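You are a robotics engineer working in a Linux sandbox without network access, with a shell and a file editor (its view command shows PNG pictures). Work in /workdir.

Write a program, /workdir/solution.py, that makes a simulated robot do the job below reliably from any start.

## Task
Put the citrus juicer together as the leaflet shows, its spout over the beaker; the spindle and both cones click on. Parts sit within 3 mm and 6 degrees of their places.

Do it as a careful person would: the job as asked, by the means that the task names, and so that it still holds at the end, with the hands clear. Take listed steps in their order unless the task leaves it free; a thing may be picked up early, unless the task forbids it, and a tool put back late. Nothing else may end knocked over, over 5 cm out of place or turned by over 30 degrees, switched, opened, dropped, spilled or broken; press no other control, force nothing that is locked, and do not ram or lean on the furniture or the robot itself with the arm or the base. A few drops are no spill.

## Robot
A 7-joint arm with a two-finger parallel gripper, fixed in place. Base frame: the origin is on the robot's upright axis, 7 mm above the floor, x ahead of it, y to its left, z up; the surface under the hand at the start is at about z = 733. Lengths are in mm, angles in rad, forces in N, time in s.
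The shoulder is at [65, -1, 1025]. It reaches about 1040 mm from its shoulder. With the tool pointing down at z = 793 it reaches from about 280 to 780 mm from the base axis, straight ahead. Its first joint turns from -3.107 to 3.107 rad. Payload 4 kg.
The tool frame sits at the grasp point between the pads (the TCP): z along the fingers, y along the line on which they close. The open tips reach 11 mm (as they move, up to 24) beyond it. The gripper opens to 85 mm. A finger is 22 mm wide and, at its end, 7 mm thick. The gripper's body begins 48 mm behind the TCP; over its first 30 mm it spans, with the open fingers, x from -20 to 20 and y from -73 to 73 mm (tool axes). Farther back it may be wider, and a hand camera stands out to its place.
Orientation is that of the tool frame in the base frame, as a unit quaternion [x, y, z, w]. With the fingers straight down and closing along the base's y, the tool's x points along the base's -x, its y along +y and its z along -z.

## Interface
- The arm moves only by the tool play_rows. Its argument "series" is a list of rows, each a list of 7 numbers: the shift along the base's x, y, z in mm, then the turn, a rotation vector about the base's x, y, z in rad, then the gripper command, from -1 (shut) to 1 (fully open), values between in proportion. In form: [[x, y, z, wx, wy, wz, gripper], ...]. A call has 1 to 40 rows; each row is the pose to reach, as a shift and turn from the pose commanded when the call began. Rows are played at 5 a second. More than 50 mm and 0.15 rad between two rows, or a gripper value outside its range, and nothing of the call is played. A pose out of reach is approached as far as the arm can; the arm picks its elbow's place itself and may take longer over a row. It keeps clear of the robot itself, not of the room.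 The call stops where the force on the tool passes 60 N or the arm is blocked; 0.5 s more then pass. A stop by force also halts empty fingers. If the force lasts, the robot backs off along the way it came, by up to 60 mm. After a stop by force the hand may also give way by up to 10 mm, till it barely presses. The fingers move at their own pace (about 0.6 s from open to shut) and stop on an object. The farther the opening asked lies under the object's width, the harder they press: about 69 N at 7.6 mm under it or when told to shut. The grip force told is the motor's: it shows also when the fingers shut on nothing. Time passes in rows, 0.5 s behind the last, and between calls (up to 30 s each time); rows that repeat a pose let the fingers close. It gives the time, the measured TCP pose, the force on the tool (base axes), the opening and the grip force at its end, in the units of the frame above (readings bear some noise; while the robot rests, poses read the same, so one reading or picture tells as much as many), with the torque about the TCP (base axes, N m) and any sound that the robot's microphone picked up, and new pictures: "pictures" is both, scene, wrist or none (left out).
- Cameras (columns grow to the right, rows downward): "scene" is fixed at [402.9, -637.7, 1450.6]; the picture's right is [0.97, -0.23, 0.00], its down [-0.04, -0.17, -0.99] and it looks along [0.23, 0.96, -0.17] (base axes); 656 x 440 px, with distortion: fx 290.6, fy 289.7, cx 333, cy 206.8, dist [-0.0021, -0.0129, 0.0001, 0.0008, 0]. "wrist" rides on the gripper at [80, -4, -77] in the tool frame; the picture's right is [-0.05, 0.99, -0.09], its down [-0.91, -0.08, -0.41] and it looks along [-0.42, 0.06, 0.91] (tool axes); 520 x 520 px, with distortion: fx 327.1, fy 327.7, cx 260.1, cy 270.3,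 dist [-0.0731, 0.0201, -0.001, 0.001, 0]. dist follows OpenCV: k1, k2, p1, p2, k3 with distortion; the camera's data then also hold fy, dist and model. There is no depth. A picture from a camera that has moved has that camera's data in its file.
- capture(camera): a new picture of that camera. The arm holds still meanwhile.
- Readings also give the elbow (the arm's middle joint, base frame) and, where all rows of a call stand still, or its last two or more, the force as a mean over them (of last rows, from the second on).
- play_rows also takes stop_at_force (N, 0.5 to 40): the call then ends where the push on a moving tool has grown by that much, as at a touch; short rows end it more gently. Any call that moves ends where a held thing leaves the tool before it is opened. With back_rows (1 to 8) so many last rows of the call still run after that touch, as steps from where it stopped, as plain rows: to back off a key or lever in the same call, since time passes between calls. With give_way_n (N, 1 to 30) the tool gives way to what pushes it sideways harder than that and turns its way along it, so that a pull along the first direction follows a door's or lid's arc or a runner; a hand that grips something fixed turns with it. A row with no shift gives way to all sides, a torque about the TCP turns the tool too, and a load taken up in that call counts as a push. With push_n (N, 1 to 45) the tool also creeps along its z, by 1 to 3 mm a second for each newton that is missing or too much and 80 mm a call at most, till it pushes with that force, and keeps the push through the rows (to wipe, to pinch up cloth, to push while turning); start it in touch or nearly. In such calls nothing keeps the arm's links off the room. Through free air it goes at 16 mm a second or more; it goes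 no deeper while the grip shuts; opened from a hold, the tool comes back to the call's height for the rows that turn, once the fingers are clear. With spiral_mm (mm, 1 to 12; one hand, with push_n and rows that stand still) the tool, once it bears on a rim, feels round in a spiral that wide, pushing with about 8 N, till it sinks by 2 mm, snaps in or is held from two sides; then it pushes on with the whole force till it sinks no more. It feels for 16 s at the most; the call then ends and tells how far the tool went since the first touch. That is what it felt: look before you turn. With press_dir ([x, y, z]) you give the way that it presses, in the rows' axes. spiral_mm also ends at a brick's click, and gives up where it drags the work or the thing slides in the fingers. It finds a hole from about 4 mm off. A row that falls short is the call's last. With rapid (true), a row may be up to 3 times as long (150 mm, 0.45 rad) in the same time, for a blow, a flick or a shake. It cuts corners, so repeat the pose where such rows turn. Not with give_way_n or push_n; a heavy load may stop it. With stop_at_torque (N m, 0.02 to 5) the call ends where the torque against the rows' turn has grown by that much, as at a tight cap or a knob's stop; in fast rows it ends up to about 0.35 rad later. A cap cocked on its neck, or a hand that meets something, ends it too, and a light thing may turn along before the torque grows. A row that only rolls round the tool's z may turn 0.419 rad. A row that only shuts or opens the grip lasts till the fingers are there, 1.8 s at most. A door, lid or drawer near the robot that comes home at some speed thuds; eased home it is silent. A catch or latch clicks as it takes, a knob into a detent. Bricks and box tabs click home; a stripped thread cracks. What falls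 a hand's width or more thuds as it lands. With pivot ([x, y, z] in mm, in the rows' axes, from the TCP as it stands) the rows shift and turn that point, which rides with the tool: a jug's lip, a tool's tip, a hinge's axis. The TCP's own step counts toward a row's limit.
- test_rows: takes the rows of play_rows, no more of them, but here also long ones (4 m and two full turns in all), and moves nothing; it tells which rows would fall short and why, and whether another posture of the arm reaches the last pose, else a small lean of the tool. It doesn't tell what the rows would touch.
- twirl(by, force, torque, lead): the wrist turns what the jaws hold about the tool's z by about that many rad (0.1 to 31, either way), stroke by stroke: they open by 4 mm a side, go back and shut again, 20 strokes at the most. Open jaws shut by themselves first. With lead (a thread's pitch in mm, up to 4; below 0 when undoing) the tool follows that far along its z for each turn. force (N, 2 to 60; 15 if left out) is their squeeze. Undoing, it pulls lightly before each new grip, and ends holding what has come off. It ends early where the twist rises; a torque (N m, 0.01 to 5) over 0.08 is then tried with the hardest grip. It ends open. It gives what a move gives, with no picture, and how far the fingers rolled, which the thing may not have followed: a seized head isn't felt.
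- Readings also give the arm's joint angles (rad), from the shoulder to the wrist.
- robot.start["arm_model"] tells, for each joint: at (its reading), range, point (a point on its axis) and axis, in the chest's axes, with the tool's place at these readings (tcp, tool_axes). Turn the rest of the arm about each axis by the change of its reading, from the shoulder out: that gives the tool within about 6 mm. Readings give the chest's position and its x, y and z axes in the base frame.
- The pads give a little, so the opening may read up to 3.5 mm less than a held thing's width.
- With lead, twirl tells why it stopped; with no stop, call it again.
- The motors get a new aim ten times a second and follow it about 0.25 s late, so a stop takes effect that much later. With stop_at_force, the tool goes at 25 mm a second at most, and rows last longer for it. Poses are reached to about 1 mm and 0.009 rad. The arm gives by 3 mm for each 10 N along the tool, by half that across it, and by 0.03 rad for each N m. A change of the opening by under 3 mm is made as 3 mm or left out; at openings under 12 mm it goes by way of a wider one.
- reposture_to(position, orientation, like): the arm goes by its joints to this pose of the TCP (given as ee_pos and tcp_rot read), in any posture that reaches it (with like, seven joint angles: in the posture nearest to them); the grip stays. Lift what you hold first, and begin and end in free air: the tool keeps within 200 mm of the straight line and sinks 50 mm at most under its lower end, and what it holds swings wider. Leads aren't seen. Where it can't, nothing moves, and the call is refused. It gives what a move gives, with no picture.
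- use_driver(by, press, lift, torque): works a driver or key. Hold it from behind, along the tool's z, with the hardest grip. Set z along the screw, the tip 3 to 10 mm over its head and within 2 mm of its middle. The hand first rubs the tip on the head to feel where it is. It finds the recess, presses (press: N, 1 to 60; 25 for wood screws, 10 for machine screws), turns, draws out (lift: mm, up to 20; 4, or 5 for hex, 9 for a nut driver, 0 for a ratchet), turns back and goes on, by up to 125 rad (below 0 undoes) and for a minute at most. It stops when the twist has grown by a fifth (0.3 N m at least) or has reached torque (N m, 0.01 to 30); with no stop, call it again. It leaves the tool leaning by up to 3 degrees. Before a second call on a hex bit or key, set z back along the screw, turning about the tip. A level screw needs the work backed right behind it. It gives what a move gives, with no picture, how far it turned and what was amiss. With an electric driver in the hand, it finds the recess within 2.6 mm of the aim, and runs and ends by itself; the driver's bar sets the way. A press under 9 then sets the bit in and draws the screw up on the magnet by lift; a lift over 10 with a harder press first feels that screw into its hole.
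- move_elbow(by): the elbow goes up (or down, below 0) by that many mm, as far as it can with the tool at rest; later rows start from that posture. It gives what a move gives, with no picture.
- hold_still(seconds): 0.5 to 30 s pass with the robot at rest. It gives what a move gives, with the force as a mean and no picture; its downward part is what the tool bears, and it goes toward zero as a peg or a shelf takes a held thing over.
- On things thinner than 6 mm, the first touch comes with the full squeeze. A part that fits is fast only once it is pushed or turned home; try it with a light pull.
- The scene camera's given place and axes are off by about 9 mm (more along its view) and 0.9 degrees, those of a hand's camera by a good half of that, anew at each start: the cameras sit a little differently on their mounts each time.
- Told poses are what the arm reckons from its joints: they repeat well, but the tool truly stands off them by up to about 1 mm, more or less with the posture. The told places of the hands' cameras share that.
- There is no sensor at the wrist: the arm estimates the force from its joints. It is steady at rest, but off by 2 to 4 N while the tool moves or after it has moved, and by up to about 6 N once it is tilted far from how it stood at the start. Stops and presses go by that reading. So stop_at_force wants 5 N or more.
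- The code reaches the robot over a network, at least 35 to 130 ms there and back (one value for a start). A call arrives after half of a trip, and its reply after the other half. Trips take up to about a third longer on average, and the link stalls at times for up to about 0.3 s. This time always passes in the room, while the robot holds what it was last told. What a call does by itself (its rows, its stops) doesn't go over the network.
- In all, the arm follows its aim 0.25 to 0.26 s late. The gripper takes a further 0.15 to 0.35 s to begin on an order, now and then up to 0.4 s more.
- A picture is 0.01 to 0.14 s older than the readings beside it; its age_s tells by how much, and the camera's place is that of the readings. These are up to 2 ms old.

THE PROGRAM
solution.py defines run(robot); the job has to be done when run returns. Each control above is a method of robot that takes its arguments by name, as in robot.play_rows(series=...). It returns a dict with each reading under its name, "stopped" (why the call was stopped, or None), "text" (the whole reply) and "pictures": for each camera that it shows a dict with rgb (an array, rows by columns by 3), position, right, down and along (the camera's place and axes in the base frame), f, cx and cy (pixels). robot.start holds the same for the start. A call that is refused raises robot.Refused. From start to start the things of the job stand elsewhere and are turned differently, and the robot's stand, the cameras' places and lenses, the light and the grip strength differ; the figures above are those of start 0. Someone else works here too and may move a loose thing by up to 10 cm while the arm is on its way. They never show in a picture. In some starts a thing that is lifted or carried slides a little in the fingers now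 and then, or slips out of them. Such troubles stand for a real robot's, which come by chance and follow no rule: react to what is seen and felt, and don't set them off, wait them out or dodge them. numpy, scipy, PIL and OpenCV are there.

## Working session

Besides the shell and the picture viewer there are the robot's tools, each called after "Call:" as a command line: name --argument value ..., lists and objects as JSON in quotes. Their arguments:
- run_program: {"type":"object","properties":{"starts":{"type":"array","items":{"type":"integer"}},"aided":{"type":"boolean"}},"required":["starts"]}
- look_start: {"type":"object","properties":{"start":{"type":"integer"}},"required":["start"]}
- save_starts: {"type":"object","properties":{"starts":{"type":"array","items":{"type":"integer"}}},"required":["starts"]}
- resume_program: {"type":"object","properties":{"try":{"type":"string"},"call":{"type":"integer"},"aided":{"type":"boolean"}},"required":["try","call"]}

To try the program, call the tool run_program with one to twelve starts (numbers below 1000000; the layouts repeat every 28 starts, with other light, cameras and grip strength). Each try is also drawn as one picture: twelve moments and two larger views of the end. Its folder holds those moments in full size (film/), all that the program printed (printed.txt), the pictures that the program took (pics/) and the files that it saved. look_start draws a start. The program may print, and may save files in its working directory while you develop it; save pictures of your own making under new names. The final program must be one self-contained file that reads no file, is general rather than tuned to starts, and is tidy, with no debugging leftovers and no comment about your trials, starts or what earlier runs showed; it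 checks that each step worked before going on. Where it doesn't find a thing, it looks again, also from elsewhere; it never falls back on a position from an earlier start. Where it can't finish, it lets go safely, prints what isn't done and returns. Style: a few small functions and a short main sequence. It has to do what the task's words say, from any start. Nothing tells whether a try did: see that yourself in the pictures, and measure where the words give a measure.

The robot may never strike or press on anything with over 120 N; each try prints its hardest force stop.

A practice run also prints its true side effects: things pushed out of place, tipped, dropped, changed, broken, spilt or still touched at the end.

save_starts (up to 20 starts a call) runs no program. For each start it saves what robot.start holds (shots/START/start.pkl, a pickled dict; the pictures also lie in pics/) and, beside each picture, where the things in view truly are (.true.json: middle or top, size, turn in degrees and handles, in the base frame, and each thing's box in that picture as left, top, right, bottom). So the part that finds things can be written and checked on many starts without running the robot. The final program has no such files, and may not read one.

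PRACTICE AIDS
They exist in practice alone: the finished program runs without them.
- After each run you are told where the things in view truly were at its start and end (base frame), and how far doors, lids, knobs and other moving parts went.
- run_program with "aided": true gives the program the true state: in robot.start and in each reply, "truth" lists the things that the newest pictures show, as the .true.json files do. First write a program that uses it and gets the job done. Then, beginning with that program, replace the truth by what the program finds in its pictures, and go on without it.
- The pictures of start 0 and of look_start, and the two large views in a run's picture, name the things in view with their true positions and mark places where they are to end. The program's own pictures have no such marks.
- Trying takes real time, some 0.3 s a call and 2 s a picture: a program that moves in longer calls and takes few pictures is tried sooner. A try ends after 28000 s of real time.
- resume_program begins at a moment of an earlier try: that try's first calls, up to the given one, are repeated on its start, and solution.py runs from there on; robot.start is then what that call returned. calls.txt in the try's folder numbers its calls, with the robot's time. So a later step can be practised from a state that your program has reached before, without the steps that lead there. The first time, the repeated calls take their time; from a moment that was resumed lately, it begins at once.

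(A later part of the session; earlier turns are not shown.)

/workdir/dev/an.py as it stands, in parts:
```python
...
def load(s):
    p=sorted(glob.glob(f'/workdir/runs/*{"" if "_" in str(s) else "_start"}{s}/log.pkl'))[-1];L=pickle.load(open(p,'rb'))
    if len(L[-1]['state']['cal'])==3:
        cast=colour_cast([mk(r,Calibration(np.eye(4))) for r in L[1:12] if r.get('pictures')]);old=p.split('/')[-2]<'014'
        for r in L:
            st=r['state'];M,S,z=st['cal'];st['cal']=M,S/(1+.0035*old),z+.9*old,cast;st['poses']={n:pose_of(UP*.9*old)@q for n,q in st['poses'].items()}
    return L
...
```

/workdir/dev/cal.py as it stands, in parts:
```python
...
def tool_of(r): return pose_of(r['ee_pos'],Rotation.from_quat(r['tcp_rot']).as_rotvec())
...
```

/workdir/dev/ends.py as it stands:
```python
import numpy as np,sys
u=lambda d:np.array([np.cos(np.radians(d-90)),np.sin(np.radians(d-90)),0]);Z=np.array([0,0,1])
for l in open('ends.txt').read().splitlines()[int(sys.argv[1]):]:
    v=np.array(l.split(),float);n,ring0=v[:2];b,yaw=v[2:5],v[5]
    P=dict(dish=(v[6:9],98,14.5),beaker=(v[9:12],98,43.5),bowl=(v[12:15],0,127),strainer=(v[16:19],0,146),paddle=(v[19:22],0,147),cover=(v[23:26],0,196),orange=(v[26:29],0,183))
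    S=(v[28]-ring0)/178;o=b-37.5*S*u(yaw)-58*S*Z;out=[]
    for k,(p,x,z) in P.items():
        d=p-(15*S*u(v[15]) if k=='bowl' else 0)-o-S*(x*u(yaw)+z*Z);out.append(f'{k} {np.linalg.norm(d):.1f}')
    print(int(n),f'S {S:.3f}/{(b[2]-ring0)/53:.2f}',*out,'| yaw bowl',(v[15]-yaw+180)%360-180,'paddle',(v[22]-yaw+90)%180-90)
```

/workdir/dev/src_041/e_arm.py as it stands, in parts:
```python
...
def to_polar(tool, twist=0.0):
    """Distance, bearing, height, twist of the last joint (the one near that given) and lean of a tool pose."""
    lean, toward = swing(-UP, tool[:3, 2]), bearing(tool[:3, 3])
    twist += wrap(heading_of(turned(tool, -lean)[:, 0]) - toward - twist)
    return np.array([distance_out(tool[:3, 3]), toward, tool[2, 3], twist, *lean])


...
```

```bash
cd /workdir/dev; cat >> ends.txt <<'EOF'
234 735 499 -258 788 -80 438 -269 745 438 -270 774 521 -253 858 -79 536 -250 878 535 -251 878 -80 537 -250 927 536 -251 914
235 741 623 348 794 -3 621 288 751 621 288 780 625 371 863 -4 625 386 883 626 386 883 175 624 386 932 625 385 919
236 752 425 454 806 -11 413 393 762 412 393 792 429 476 876 -12 431 491 896 432 492 896 -12 431 491 946 432 491 933
237 744 604 296 796 -154 579 349 754 579 349 782 613 277 863 -154 619 264 882 620 263 882 -154 619 265 930 620 263 917
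238 747 629 182 804 -52 579 143 758 580 143 789 649 196 877 -49 661 207 899 661 207 899 -53 661 207 951 661 206 937
239 747 243 541 804 23 269 481 757 269 482 789 233 564 878 24 228 578 900 227 579 900 -158 227 578 953 227 578 938
EOF
python ends.py 16
```

```text
234 S 1.006/1.00 dish 1.4 beaker 1.9 bowl 1.5 strainer 2.1 paddle 1.3 cover 1.7 orange 0.6 | yaw bowl 1.0 paddle 0.0
235 S 1.000/1.00 dish 1.3 beaker 1.3 bowl 1.2 strainer 1.1 paddle 1.2 cover 1.1 orange 0.5 | yaw bowl -1.0 paddle -2.0
236 S 1.017/1.02 dish 0.7 beaker 1.6 bowl 0.5 strainer 1.4 paddle 0.8 cover 1.4 orange 0.5 | yaw bowl -1.0 paddle -1.0
237 S 0.972/0.98 dish 0.8 beaker 0.8 bowl 0.9 strainer 1.3 paddle 0.6 cover 2.0 orange 0.5 | yaw bowl 0.0 paddle 0.0
238 S 1.067/1.08 dish 1.2 beaker 2.1 bowl 0.9 strainer 1.2 paddle 0.6 cover 0.7 orange 0.9 | yaw bowl 3.0 paddle -1.0
239 S 1.073/1.08 dish 0.8 beaker 1.1 bowl 1.1 strainer 1.7 paddle 1.1 cover 1.0 orange 0.3 | yaw bowl 1.0 paddle -1.0
```

Call:
run_program --starts '[240,241,242,243,244,245]'

```text
start 240: the program ran to its end; ended at 1123 s after 302 calls; force stops 0; side effects: none; picture: runs/044_start240/film.png
truly, at the start (base frame, mm): juicer base middle [347.0, -447.0, 797.0], turned -115.0 degrees; drip dish middle [186.0, -332.0, 747.0], turned 105.0 degrees; juice beaker middle [223.0, -541.0, 772.0], turned 106.0 degrees; seal ring middle [438.0, -388.0, 744.0], turned -104.0 degrees; spouted juice bowl middle [201.0, -796.0, 768.0], turned 13.0 degrees; pulp strainer middle [428.0, -182.0, 752.0], turned -54.0 degrees; pulp paddle middle [189.0, -682.0, 746.0], turned 27.0 degrees; dust cover middle [620.0, -242.0, 782.0], turned -133.0 degrees; drive spindle middle [27.0, -480.0, 784.0], turned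 88.0 degrees; small lime cone middle [350.0, -610.0, 760.0], turned 160.0 degrees; large orange cone middle [428.0, -575.0, 767.0], turned -117.0 degrees; spindle block middle [27.0, -480.0, 753.0], turned -144.0 degrees; feeding flower middle [-62.0, -696.0, 754.0], turned 49.0 degrees; feeding flower middle [-93.0, -731.0, 754.0], turned 49.0 degrees
truly, at the end (base frame, mm): juicer base middle [347.0, -447.0, 797.0], turned -115.0 degrees; drip dish middle [291.0, -422.0, 754.0], turned 79.0 degrees; juice beaker middle [291.0, -422.0, 783.0], turned 149.0 degrees; spouted juice bowl middle [367.0, -458.0, 866.0], turned -114.0 degrees; pulp strainer middle [381.0, -464.0, 886.0], turned -78.0 degrees; pulp paddle middle [380.0, -464.0, 886.0], turned 65.0 degrees; dust cover middle [381.0, -465.0, 936.0], turned -168.0 degrees; large orange cone middle [381.0, -463.0, 922.0], turned 7.0 degrees; juicer leaflet middle [552.0, -664.0, 872.0], turned -132.0 degrees
truly, parts that move: pizza box inner wall turns from 90 (shut) to 0 (open) degrees: 0 at the start, 0 to 0 on the way, 0 at the end; pizza box wall top turns from 90 (shut) to 0 (open) degrees: -0 at the start, -0 to -0 on the way, -0 at the end; pizza box right front ear turns from 90 (shut) to 0 (open) degrees: -0 at the start, -0 to -0 on the way, -0 at the end; pizza box front wall turns from 90 (shut) to 0 (open) degrees: -0 at the start, -0 to -0 on the way, -0 at the end; pizza box left side turns from 90 (shut) to 0 (open) degrees: 0 at the start, 0 to 0 on the way, 0 at the end; pizza box left front ear turns from 90 (shut) to 0 (open) degrees: -0 at the start, -0 to -0 on the way, -0 at the end; pizza box left back ear turns from 90 (shut) to 0 (open) degrees: 0 at the start, 0 to 0 on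 the way, 0 at the end
Fitting the juice beaker: the juice beaker is not where it was
Fitting the pulp paddle: the pulp paddle is not in its seat
Fitting the orange cone: stopped in row 7: the held thing left the tool; the commanded pose is now the measured one
The juicer is put together.

start 241: the program ran to its end; ended at 983 s after 244 calls; force stops 0; side effects: none; picture: runs/044_start241/film.png
truly, at the start (base frame, mm): juicer base middle [472.0, 373.0, 810.0], turned 140.0 degrees; drip dish middle [604.0, 141.0, 758.0], turned -129.0 degrees; juice beaker middle [607.0, 381.0, 784.0], turned -138.0 degrees; seal ring middle [315.0, 280.0, 755.0], turned 36.0 degrees; spouted juice bowl middle [345.0, 597.0, 780.0], turned 91.0 degrees; pulp strainer middle [188.0, 389.0, 763.0], turned -1.0 degrees; pulp paddle middle [727.0, 179.0, 757.0], turned -146.0 degrees; dust cover middle [818.0, 329.0, 794.0], turned 69.0 degrees; drive spindle middle [599.0, 243.0, 796.0], turned -64.0 degrees; small lime cone middle [579.0, 496.0, 771.0], turned 91.0 degrees; large orange cone middle [687.0, 44.0, 779.0], turned 56.0 degrees
truly, at the end (base frame, mm): juicer base middle [472.0, 373.0, 810.0], turned 140.0 degrees; drip dish middle [512.0, 421.0, 765.0], turned -40.0 degrees; juice beaker middle [511.0, 421.0, 795.0], turned -127.0 degrees; spouted juice bowl middle [457.0, 355.0, 881.0], turned 138.0 degrees; pulp strainer middle [447.0, 344.0, 901.0], turned -30.0 degrees; pulp paddle middle [447.0, 344.0, 901.0], turned -41.0 degrees; dust cover middle [446.0, 344.0, 952.0], turned 89.0 degrees; large orange cone middle [447.0, 343.0, 938.0], turned 96.0 degrees; spindle block middle [599.0, 243.0, 764.0], turned -27.0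 degrees
truly, parts that move: pizza box inner wall turns from 90 (shut) to 0 (open) degrees: 0 at the start, 0 to 0 on the way, 0 at the end; pizza box wall top turns from 90 (shut) to 0 (open) degrees: -0 at the start, -0 to -0 on the way, -0 at the end; pizza box front wall turns from 90 (shut) to 0 (open) degrees: -0 at the start, -0 to -0 on the way, -0 at the end; pizza box right front ear turns from 90 (shut) to 0 (open) degrees: -0 at the start, -0 to -0 on the way, -0 at the end; pizza box left front ear turns from 90 (shut) to 0 (open) degrees: -0 at the start, -0 to -0 on the way, -0 at the end
The juicer is put together.

start 242: the program ran to its end; ended at 1131 s after 281 calls; force stops 0; side effects: none; picture: runs/044_start242/film.png
truly, at the start (base frame, mm): juicer base middle [246.0, 563.0, 807.0], turned 153.0 degrees; drip dish middle [156.0, 321.0, 753.0], turned 121.0 degrees; juice beaker middle [424.0, 348.0, 780.0], turned 67.0 degrees; seal ring middle [254.0, 298.0, 749.0], turned 1.0 degrees; spouted juice bowl middle [592.0, 604.0, 775.0], turned 42.0 degrees; pulp strainer middle [-84.0, 372.0, 758.0], turned 169.0 degrees; pulp paddle middle [560.0, 340.0, 752.0], turned -86.0 degrees; dust cover middle [-10.0, 570.0, 791.0], turned -114.0 degrees; drive spindle middle [579.0, 463.0, 793.0], turned 41.0 degrees; small lime cone middle [217.0, 383.0, 767.0], turned -119.0 degrees; large orange cone middle [424.0, 441.0, 774.0], turned -133.0 degrees
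truly, at the end (base frame, mm): juicer base middle [246.0, 563.0, 807.0], turned 153.0 degrees; drip dish middle [276.0, 622.0, 760.0], turned 95.0 degrees; juice beaker middle [275.0, 622.0, 792.0], turned 100.0 degrees; spouted juice bowl middle [235.0, 541.0, 881.0], turned 151.0 degrees; pulp strainer middle [227.0, 526.0, 903.0], turned 74.0 degrees; pulp paddle middle [228.0, 527.0, 903.0], turned -28.0 degrees; dust cover middle [226.0, 527.0, 956.0], turned -140.0 degrees; large orange cone middle [227.0, 527.0, 942.0], turned -110.0 degrees; juicer leaflet middle [247.0, 820.0, 877.0], turned 2.0 degrees
truly, parts that move: pizza box inner wall turns from 90 (shut) to 0 (open) degrees: 0 at the start, 0 to 0 on the way, 0 at the end; pizza box wall top turns from 90 (shut) to 0 (open) degrees: -0 at the start, -0 to -0 on the way, -0 at the end; pizza box left front ear turns from 90 (shut) to 0 (open) degrees: -0 at the start, -0 to -0 on the way, -0 at the end; pizza box front wall turns from 90 (shut) to 0 (open) degrees: -0 at the start, -0 to -0 on the way, -0 at the end; pizza box right front ear turns from 90 (shut) to 0 (open) degrees: -0 at the start, -0 to -0 on the way, -0 at the end
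Fitting the seal ring: a pose is out of reach
Fitting the seal ring: a pose is out of reach
The juicer is put together.

start 243: the program ran to its end; ended at 1030 s after 279 calls; force stops 0; side effects: none; picture: runs/044_start243/film.png
truly, at the start (base frame, mm): juicer base middle [669.0, 157.0, 794.0], turned -99.0 degrees; drip dish middle [551.0, 335.0, 746.0], turned 165.0 degrees; juice beaker middle [498.0, -110.0, 770.0], turned -149.0 degrees; seal ring middle [483.0, 183.0, 743.0], turned 147.0 degrees; spouted juice bowl middle [712.0, -176.0, 766.0], turned -109.0 degrees; pulp strainer middle [656.0, 524.0, 750.0], turned 50.0 degrees; pulp paddle middle [461.0, 20.0, 745.0], turned 17.0 degrees; dust cover middle [731.0, 305.0, 780.0], turned -100.0 degrees; drive spindle middle [676.0, 15.0, 782.0], turned -46.0 degrees; small lime cone middle [829.0, 101.0, 758.0], turned 63.0 degrees; large orange cone middle [458.0, 102.0, 765.0], turned -143.0 degrees; spindle block middle [676.0, 15.0, 751.0], turned -91.0 degrees
truly, at the end (base frame, mm): juicer base middle [669.0, 157.0, 794.0], turned -99.0 degrees; drip dish middle [611.0, 167.0, 752.0], turned 166.0 degrees; juice beaker middle [611.0, 167.0, 781.0], turned -140.0 degrees; spouted juice bowl middle [691.0, 154.0, 862.0], turned -97.0 degrees; pulp strainer middle [706.0, 152.0, 881.0], turned 10.0 degrees; pulp paddle middle [706.0, 151.0, 881.0], turned -100.0 degrees; dust cover middle [705.0, 151.0, 929.0], turned -110.0 degrees; large orange cone middle [706.0, 152.0, 916.0], turned 78.0 degrees; spindle block middle [676.0, 15.0, 751.0], turned -91.0 degrees; juicer leaflet middle [971.0, 57.0, 870.0], turned -97.0 degrees
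truly, parts that move: pizza box inner wall turns from 90 (shut) to 0 (open) degrees: 0 at the start, 0 to 0 on the way, 0 at the end; pizza box wall top turns from 90 (shut) to 0 (open) degrees: -0 at the start, -0 to -0 on the way, -0 at the end; pizza box left front ear turns from 90 (shut) to 0 (open) degrees: -0 at the start, -0 to -0 on the way, -0 at the end; pizza box front wall turns from 90 (shut) to 0 (open) degrees: -0 at the start, -0 to -0 on the way, -0 at the end; pizza box right front ear turns from 90 (shut) to 0 (open) degrees: -0 at the start, -0 to -0 on the way, -0 at the end
Fitting the orange cone: stopped in row 20: the held thing left the tool; the commanded pose is now the measured one
The juicer is put together.

start 244: the program ran to its end; ended at 949 s after 274 calls; force stops 0; side effects: none; picture: runs/044_start244/film.png
truly, at the start (base frame, mm): juicer base middle [230.0, 552.0, 793.0], turned -158.0 degrees; drip dish middle [420.0, 359.0, 746.0], turned 47.0 degrees; juice beaker middle [594.0, 414.0, 769.0], turned 109.0 degrees; seal ring middle [278.0, 369.0, 743.0], turned -8.0 degrees; spouted juice bowl middle [-8.0, 583.0, 765.0], turned -114.0 degrees; pulp strainer middle [77.0, 429.0, 750.0], turned 23.0 degrees; pulp paddle middle [368.0, 718.0, 745.0], turned -129.0 degrees; dust cover middle [534.0, 713.0, 779.0], turned -60.0 degrees; drive spindle middle [487.0, 517.0, 780.0], turned 71.0 degrees; small lime cone middle [468.0, 443.0, 758.0], turned -80.0 degrees; large orange cone middle [371.0, 563.0, 764.0], turned 164.0 degrees; pizza box inner wall middle [-230.0, 394.0, 740.0], turned to 0.0 degrees (shut 90.0, open 0.0); pizza box wall top middle [-256.0, 391.0, 740.0], turned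 to -0.0 degrees (shut 90.0, open 0.0); pizza box front wall middle [-283.0, 387.0, 740.0], turned to -0.0 degrees (shut 90.0, open 0.0); pizza box left front ear middle [-266.0, 278.0, 740.0], turned to -0.0 degrees (shut 90.0, open 0.0); pizza box right front ear middle [-297.0, 496.0, 740.0], turned to -0.0 degrees (shut 90.0, open 0.0)
truly, at the end (base frame, mm): juicer base middle [230.0, 552.0, 793.0], turned -158.0 degrees; drip dish middle [208.0, 605.0, 752.0], turned 120.0 degrees; juice beaker middle [208.0, 605.0, 779.0], turned 172.0 degrees; spouted juice bowl middle [239.0, 532.0, 858.0], turned -158.0 degrees; pulp strainer middle [244.0, 519.0, 876.0], turned 6.0 degrees; pulp paddle middle [244.0, 519.0, 876.0], turned -158.0 degrees; dust cover middle [243.0, 519.0, 923.0], turned -48.0 degrees; large orange cone middle [244.0, 519.0, 910.0], turned 167.0 degrees; spindle block middle [487.0, 517.0, 751.0], turned -10.0 degrees
truly, parts that move: pizza box inner wall turns from 90 (shut) to 0 (open) degrees: 0 at the start, 0 to 0 on the way, 0 at the end; pizza box wall top turns from 90 (shut) to 0 (open) degrees: -0 at the start, -0 to -0 on the way, -0 at the end; pizza box front wall turns from 90 (shut) to 0 (open) degrees: -0 at the start, -0 to -0 on the way, -0 at the end; pizza box left front ear turns from 90 (shut) to 0 (open) degrees: -0 at the start, -0 to -0 on the way, -0 at the end; pizza box right front ear turns from 90 (shut) to 0 (open) degrees: -0 at the start, -0 to -0 on the way, -0 at the end
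The juicer is put together.

start 245: the program ran to its end; ended at 1019 s after 304 calls; force stops 0; side effects: none; picture: runs/044_start245/film.png
truly, at the start (base frame, mm): juicer base middle [399.0, 497.0, 793.0], turned 26.0 degrees; drip dish middle [634.0, 285.0, 746.0], turned -54.0 degrees; juice beaker middle [534.0, 460.0, 770.0], turned 145.0 degrees; seal ring middle [310.0, 269.0, 744.0], turned 108.0 degrees; spouted juice bowl middle [776.0, 474.0, 766.0], turned 120.0 degrees; pulp strainer middle [143.0, 339.0, 751.0], turned 153.0 degrees; pulp paddle middle [461.0, 303.0, 745.0], turned -94.0 degrees; dust cover middle [188.0, 568.0, 779.0], turned 103.0 degrees; drive spindle middle [574.0, 356.0, 781.0], turned 177.0 degrees; small lime cone middle [544.0, 254.0, 759.0], turned -128.0 degrees; large orange cone middle [716.0, 266.0, 765.0], turned -109.0 degrees; spindle block middle [574.0, 356.0, 752.0], turned -44.0 degrees
truly, at the end (base frame, mm): juicer base middle [400.0, 497.0, 793.0], turned 26.0 degrees; drip dish middle [425.0, 445.0, 753.0], turned 52.0 degrees; juice beaker middle [426.0, 446.0, 780.0], turned -149.0 degrees; spouted juice bowl middle [390.0, 515.0, 859.0], turned 24.0 degrees; pulp strainer middle [385.0, 528.0, 877.0], turned 158.0 degrees; pulp paddle middle [385.0, 529.0, 877.0], turned -153.0 degrees; dust cover middle [385.0, 528.0, 924.0], turned 80.0 degrees; large orange cone middle [384.0, 528.0, 911.0], turned -72.0 degrees; juicer leaflet middle [537.0, 743.0, 871.0], turned -4.0 degrees; spindle block middle [574.0, 356.0, 752.0], turned -44.0 degrees
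truly, parts that move: pizza box right front ear turns from 90 (shut) to 0 (open) degrees: -0 at the start, -0 to -0 on the way, -0 at the end; pizza box inner wall turns from 90 (shut) to 0 (open) degrees: 0 at the start, 0 to 0 on the way, 0 at the end; pizza box wall top turns from 90 (shut) to 0 (open) degrees: -0 at the start, -0 to -0 on the way, -0 at the end; pizza box front wall turns from 90 (shut) to 0 (open) degrees: -0 at the start, -0 to -0 on the way, -0 at the end; pizza box left front ear turns from 90 (shut) to 0 (open) degrees: -0 at the start, -0 to -0 on the way, -0 at the end
The juicer is put together.
```

```bash
cd /workdir/dev; sed -i '/^24[0-5] /d' ends.txt; cat >> ends.txt <<'EOF'
240 744 347 -447 797 -115 291 -422 754 291 -422 783 367 -458 866 -114 381 -464 886 380 -464 886 65 381 -465 936 381 -463 922
241 755 472 373 810 140 512 421 765 511 421 795 457 355 881 138 447 344 901 447 344 901 -41 446 344 952 447 343 938
242 749 246 563 807 153 276 622 760 275 622 792 235 541 881 151 227 526 903 228 527 903 -28 226 527 956 227 527 942
243 743 669 157 794 -99 611 167 752 611 167 781 691 154 862 -97 706 152 881 706 151 881 -100 705 151 929 706 152 916
244 743 230 552 793 -158 208 605 752 208 605 779 239 532 858 -158 244 519 876 244 519 876 -158 243 519 923 244 519 910
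245 744 400 497 793 26 425 445 753 426 446 780 390 515 859 24 385 528 877 385 529 877 -153 385 528 924 384 528 911
EOF
python ends.py 22; wc -l ends.txt; cmp ../solution.py final_041.py && cmp ../solution.py ../runs/044_start245/solution.py && echo same file
cd ../runs; grep -c 'left the tool' 04[1-4]_*/printed.txt | grep -v ':0'; cat 04[1-4]_*/printed.txt | sed 's/Fitting the [a-z ]*: //; s/stopped in row [0-9]*: //; s/^the [a-z]* [a-z]* is not/not/' | cut -c1-50 | sort | uniq -c
```

```text
240 S 1.000/1.00 dish 1.4 beaker 1.4 bowl 1.3 strainer 1.5 paddle 1.5 cover 2.4 orange 0.2 | yaw bowl 1.0 paddle 0.0
241 S 1.028/1.04 dish 0.4 beaker 1.0 bowl 0.5 strainer 0.8 paddle 0.8 cover 1.3 orange 0.7 | yaw bowl -2.0 paddle -1.0
242 S 1.084/1.09 dish 0.6 beaker 1.2 bowl 0.9 strainer 1.1 paddle 0.7 cover 1.7 orange 0.8 | yaw bowl -2.0 paddle -1.0
243 S 0.972/0.96 dish 0.9 beaker 1.4 bowl 1.4 strainer 1.9 paddle 1.2 cover 0.9 orange 1.3 | yaw bowl 2.0 paddle -1.0
244 S 0.938/0.94 dish 0.8 beaker 0.9 bowl 1.2 strainer 1.0 paddle 1.0 cover 0.7 orange 0.9 | yaw bowl 0.0 paddle 0.0
245 S 0.938/0.92 dish 1.3 beaker 1.3 bowl 1.5 strainer 1.6 paddle 0.8 cover 1.7 orange 1.1 | yaw bowl -2.0 paddle 1.0
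28 ends.txt
same file
041_start224/printed.txt:2
042_start227/printed.txt:2
042_start228/printed.txt:1
043_start234/printed.txt:1
044_start240/printed.txt:1
044_start243/printed.txt:1
     28 The juicer is put together.
      2 a pose is out of reach
      2 not in its seat
      8 not where it was
      1 the force on the tool passed its limit at 60 N (th
      8 the held thing left the tool; the commanded pose i
```

```bash
cd /workdir/dev; cat > t_e.py <<'EOF'
from an import *
np.set_printoptions(precision=2,suppress=True,linewidth=200)
L=load('214')
for i,r in enumerate(L):
    if 'ring' in r['part'] and ('line_up' in r['where'] or r['where'][1:3]==['set_fingers','pick_up']):
        print(i,r['where'][1:3],np.array(r['joint angles']),to_polar(tool_of(r))[:6],'reach' in r['text'])
EOF
python t_e.py; for d in ../runs/0[234]*; do n=${d##*start}; [ $((n%28)) = 18 ] && echo $d $(grep -c 'out of reach' $d/printed.txt); done
```

```text
68 ['set_fingers', 'pick_up'] [ 0.75  0.77  0.38  2.16 -1.21  0.93  2.9 ] [367.34   0.97 774.4    1.3    0.46   0.38] False
69 ['go', 'look'] [ 1.45  0.23  0.02  2.17  0.51  0.39 -0.94] [429.4    1.3  924.4   -0.38   0.36  -0.25] True
87 ['set_fingers', 'pick_up'] [ 0.64  0.75  0.23  2.15 -1.14  0.83  2.85] [366.69   0.97 774.8    1.31   0.46   0.39] False
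88 ['go', 'look'] [ 1.66  0.41  0.03  1.99  0.94  0.64 -1.78] [490.8    1.33 924.8   -0.74   0.33  -0.5 ] False
89 ['go', 'line_up'] [ 1.51  0.47  0.02  1.88  0.89  0.59 -1.61] [539.17   1.25 923.7   -0.66   0.34  -0.49] False
90 ['go', 'line_up'] [ 1.54  0.5   0.05  1.9   0.94  0.55 -1.68] [538.95   1.25 906.2   -0.66   0.33  -0.49] False
91 ['go', 'look'] [ 1.54  0.5   0.05  1.9   0.94  0.55 -1.67] [538.95   1.25 906.4   -0.66   0.34  -0.49] False
../runs/027_start158 0
../runs/031_start186 8
../runs/032_start186 0
../runs/033_start186 9
../runs/034_start186 0
../runs/035_start186 0
../runs/036_start186 0
../runs/037_start186 0
../runs/038_start186 0
../runs/040_start214 1
../runs/044_start242 2
```

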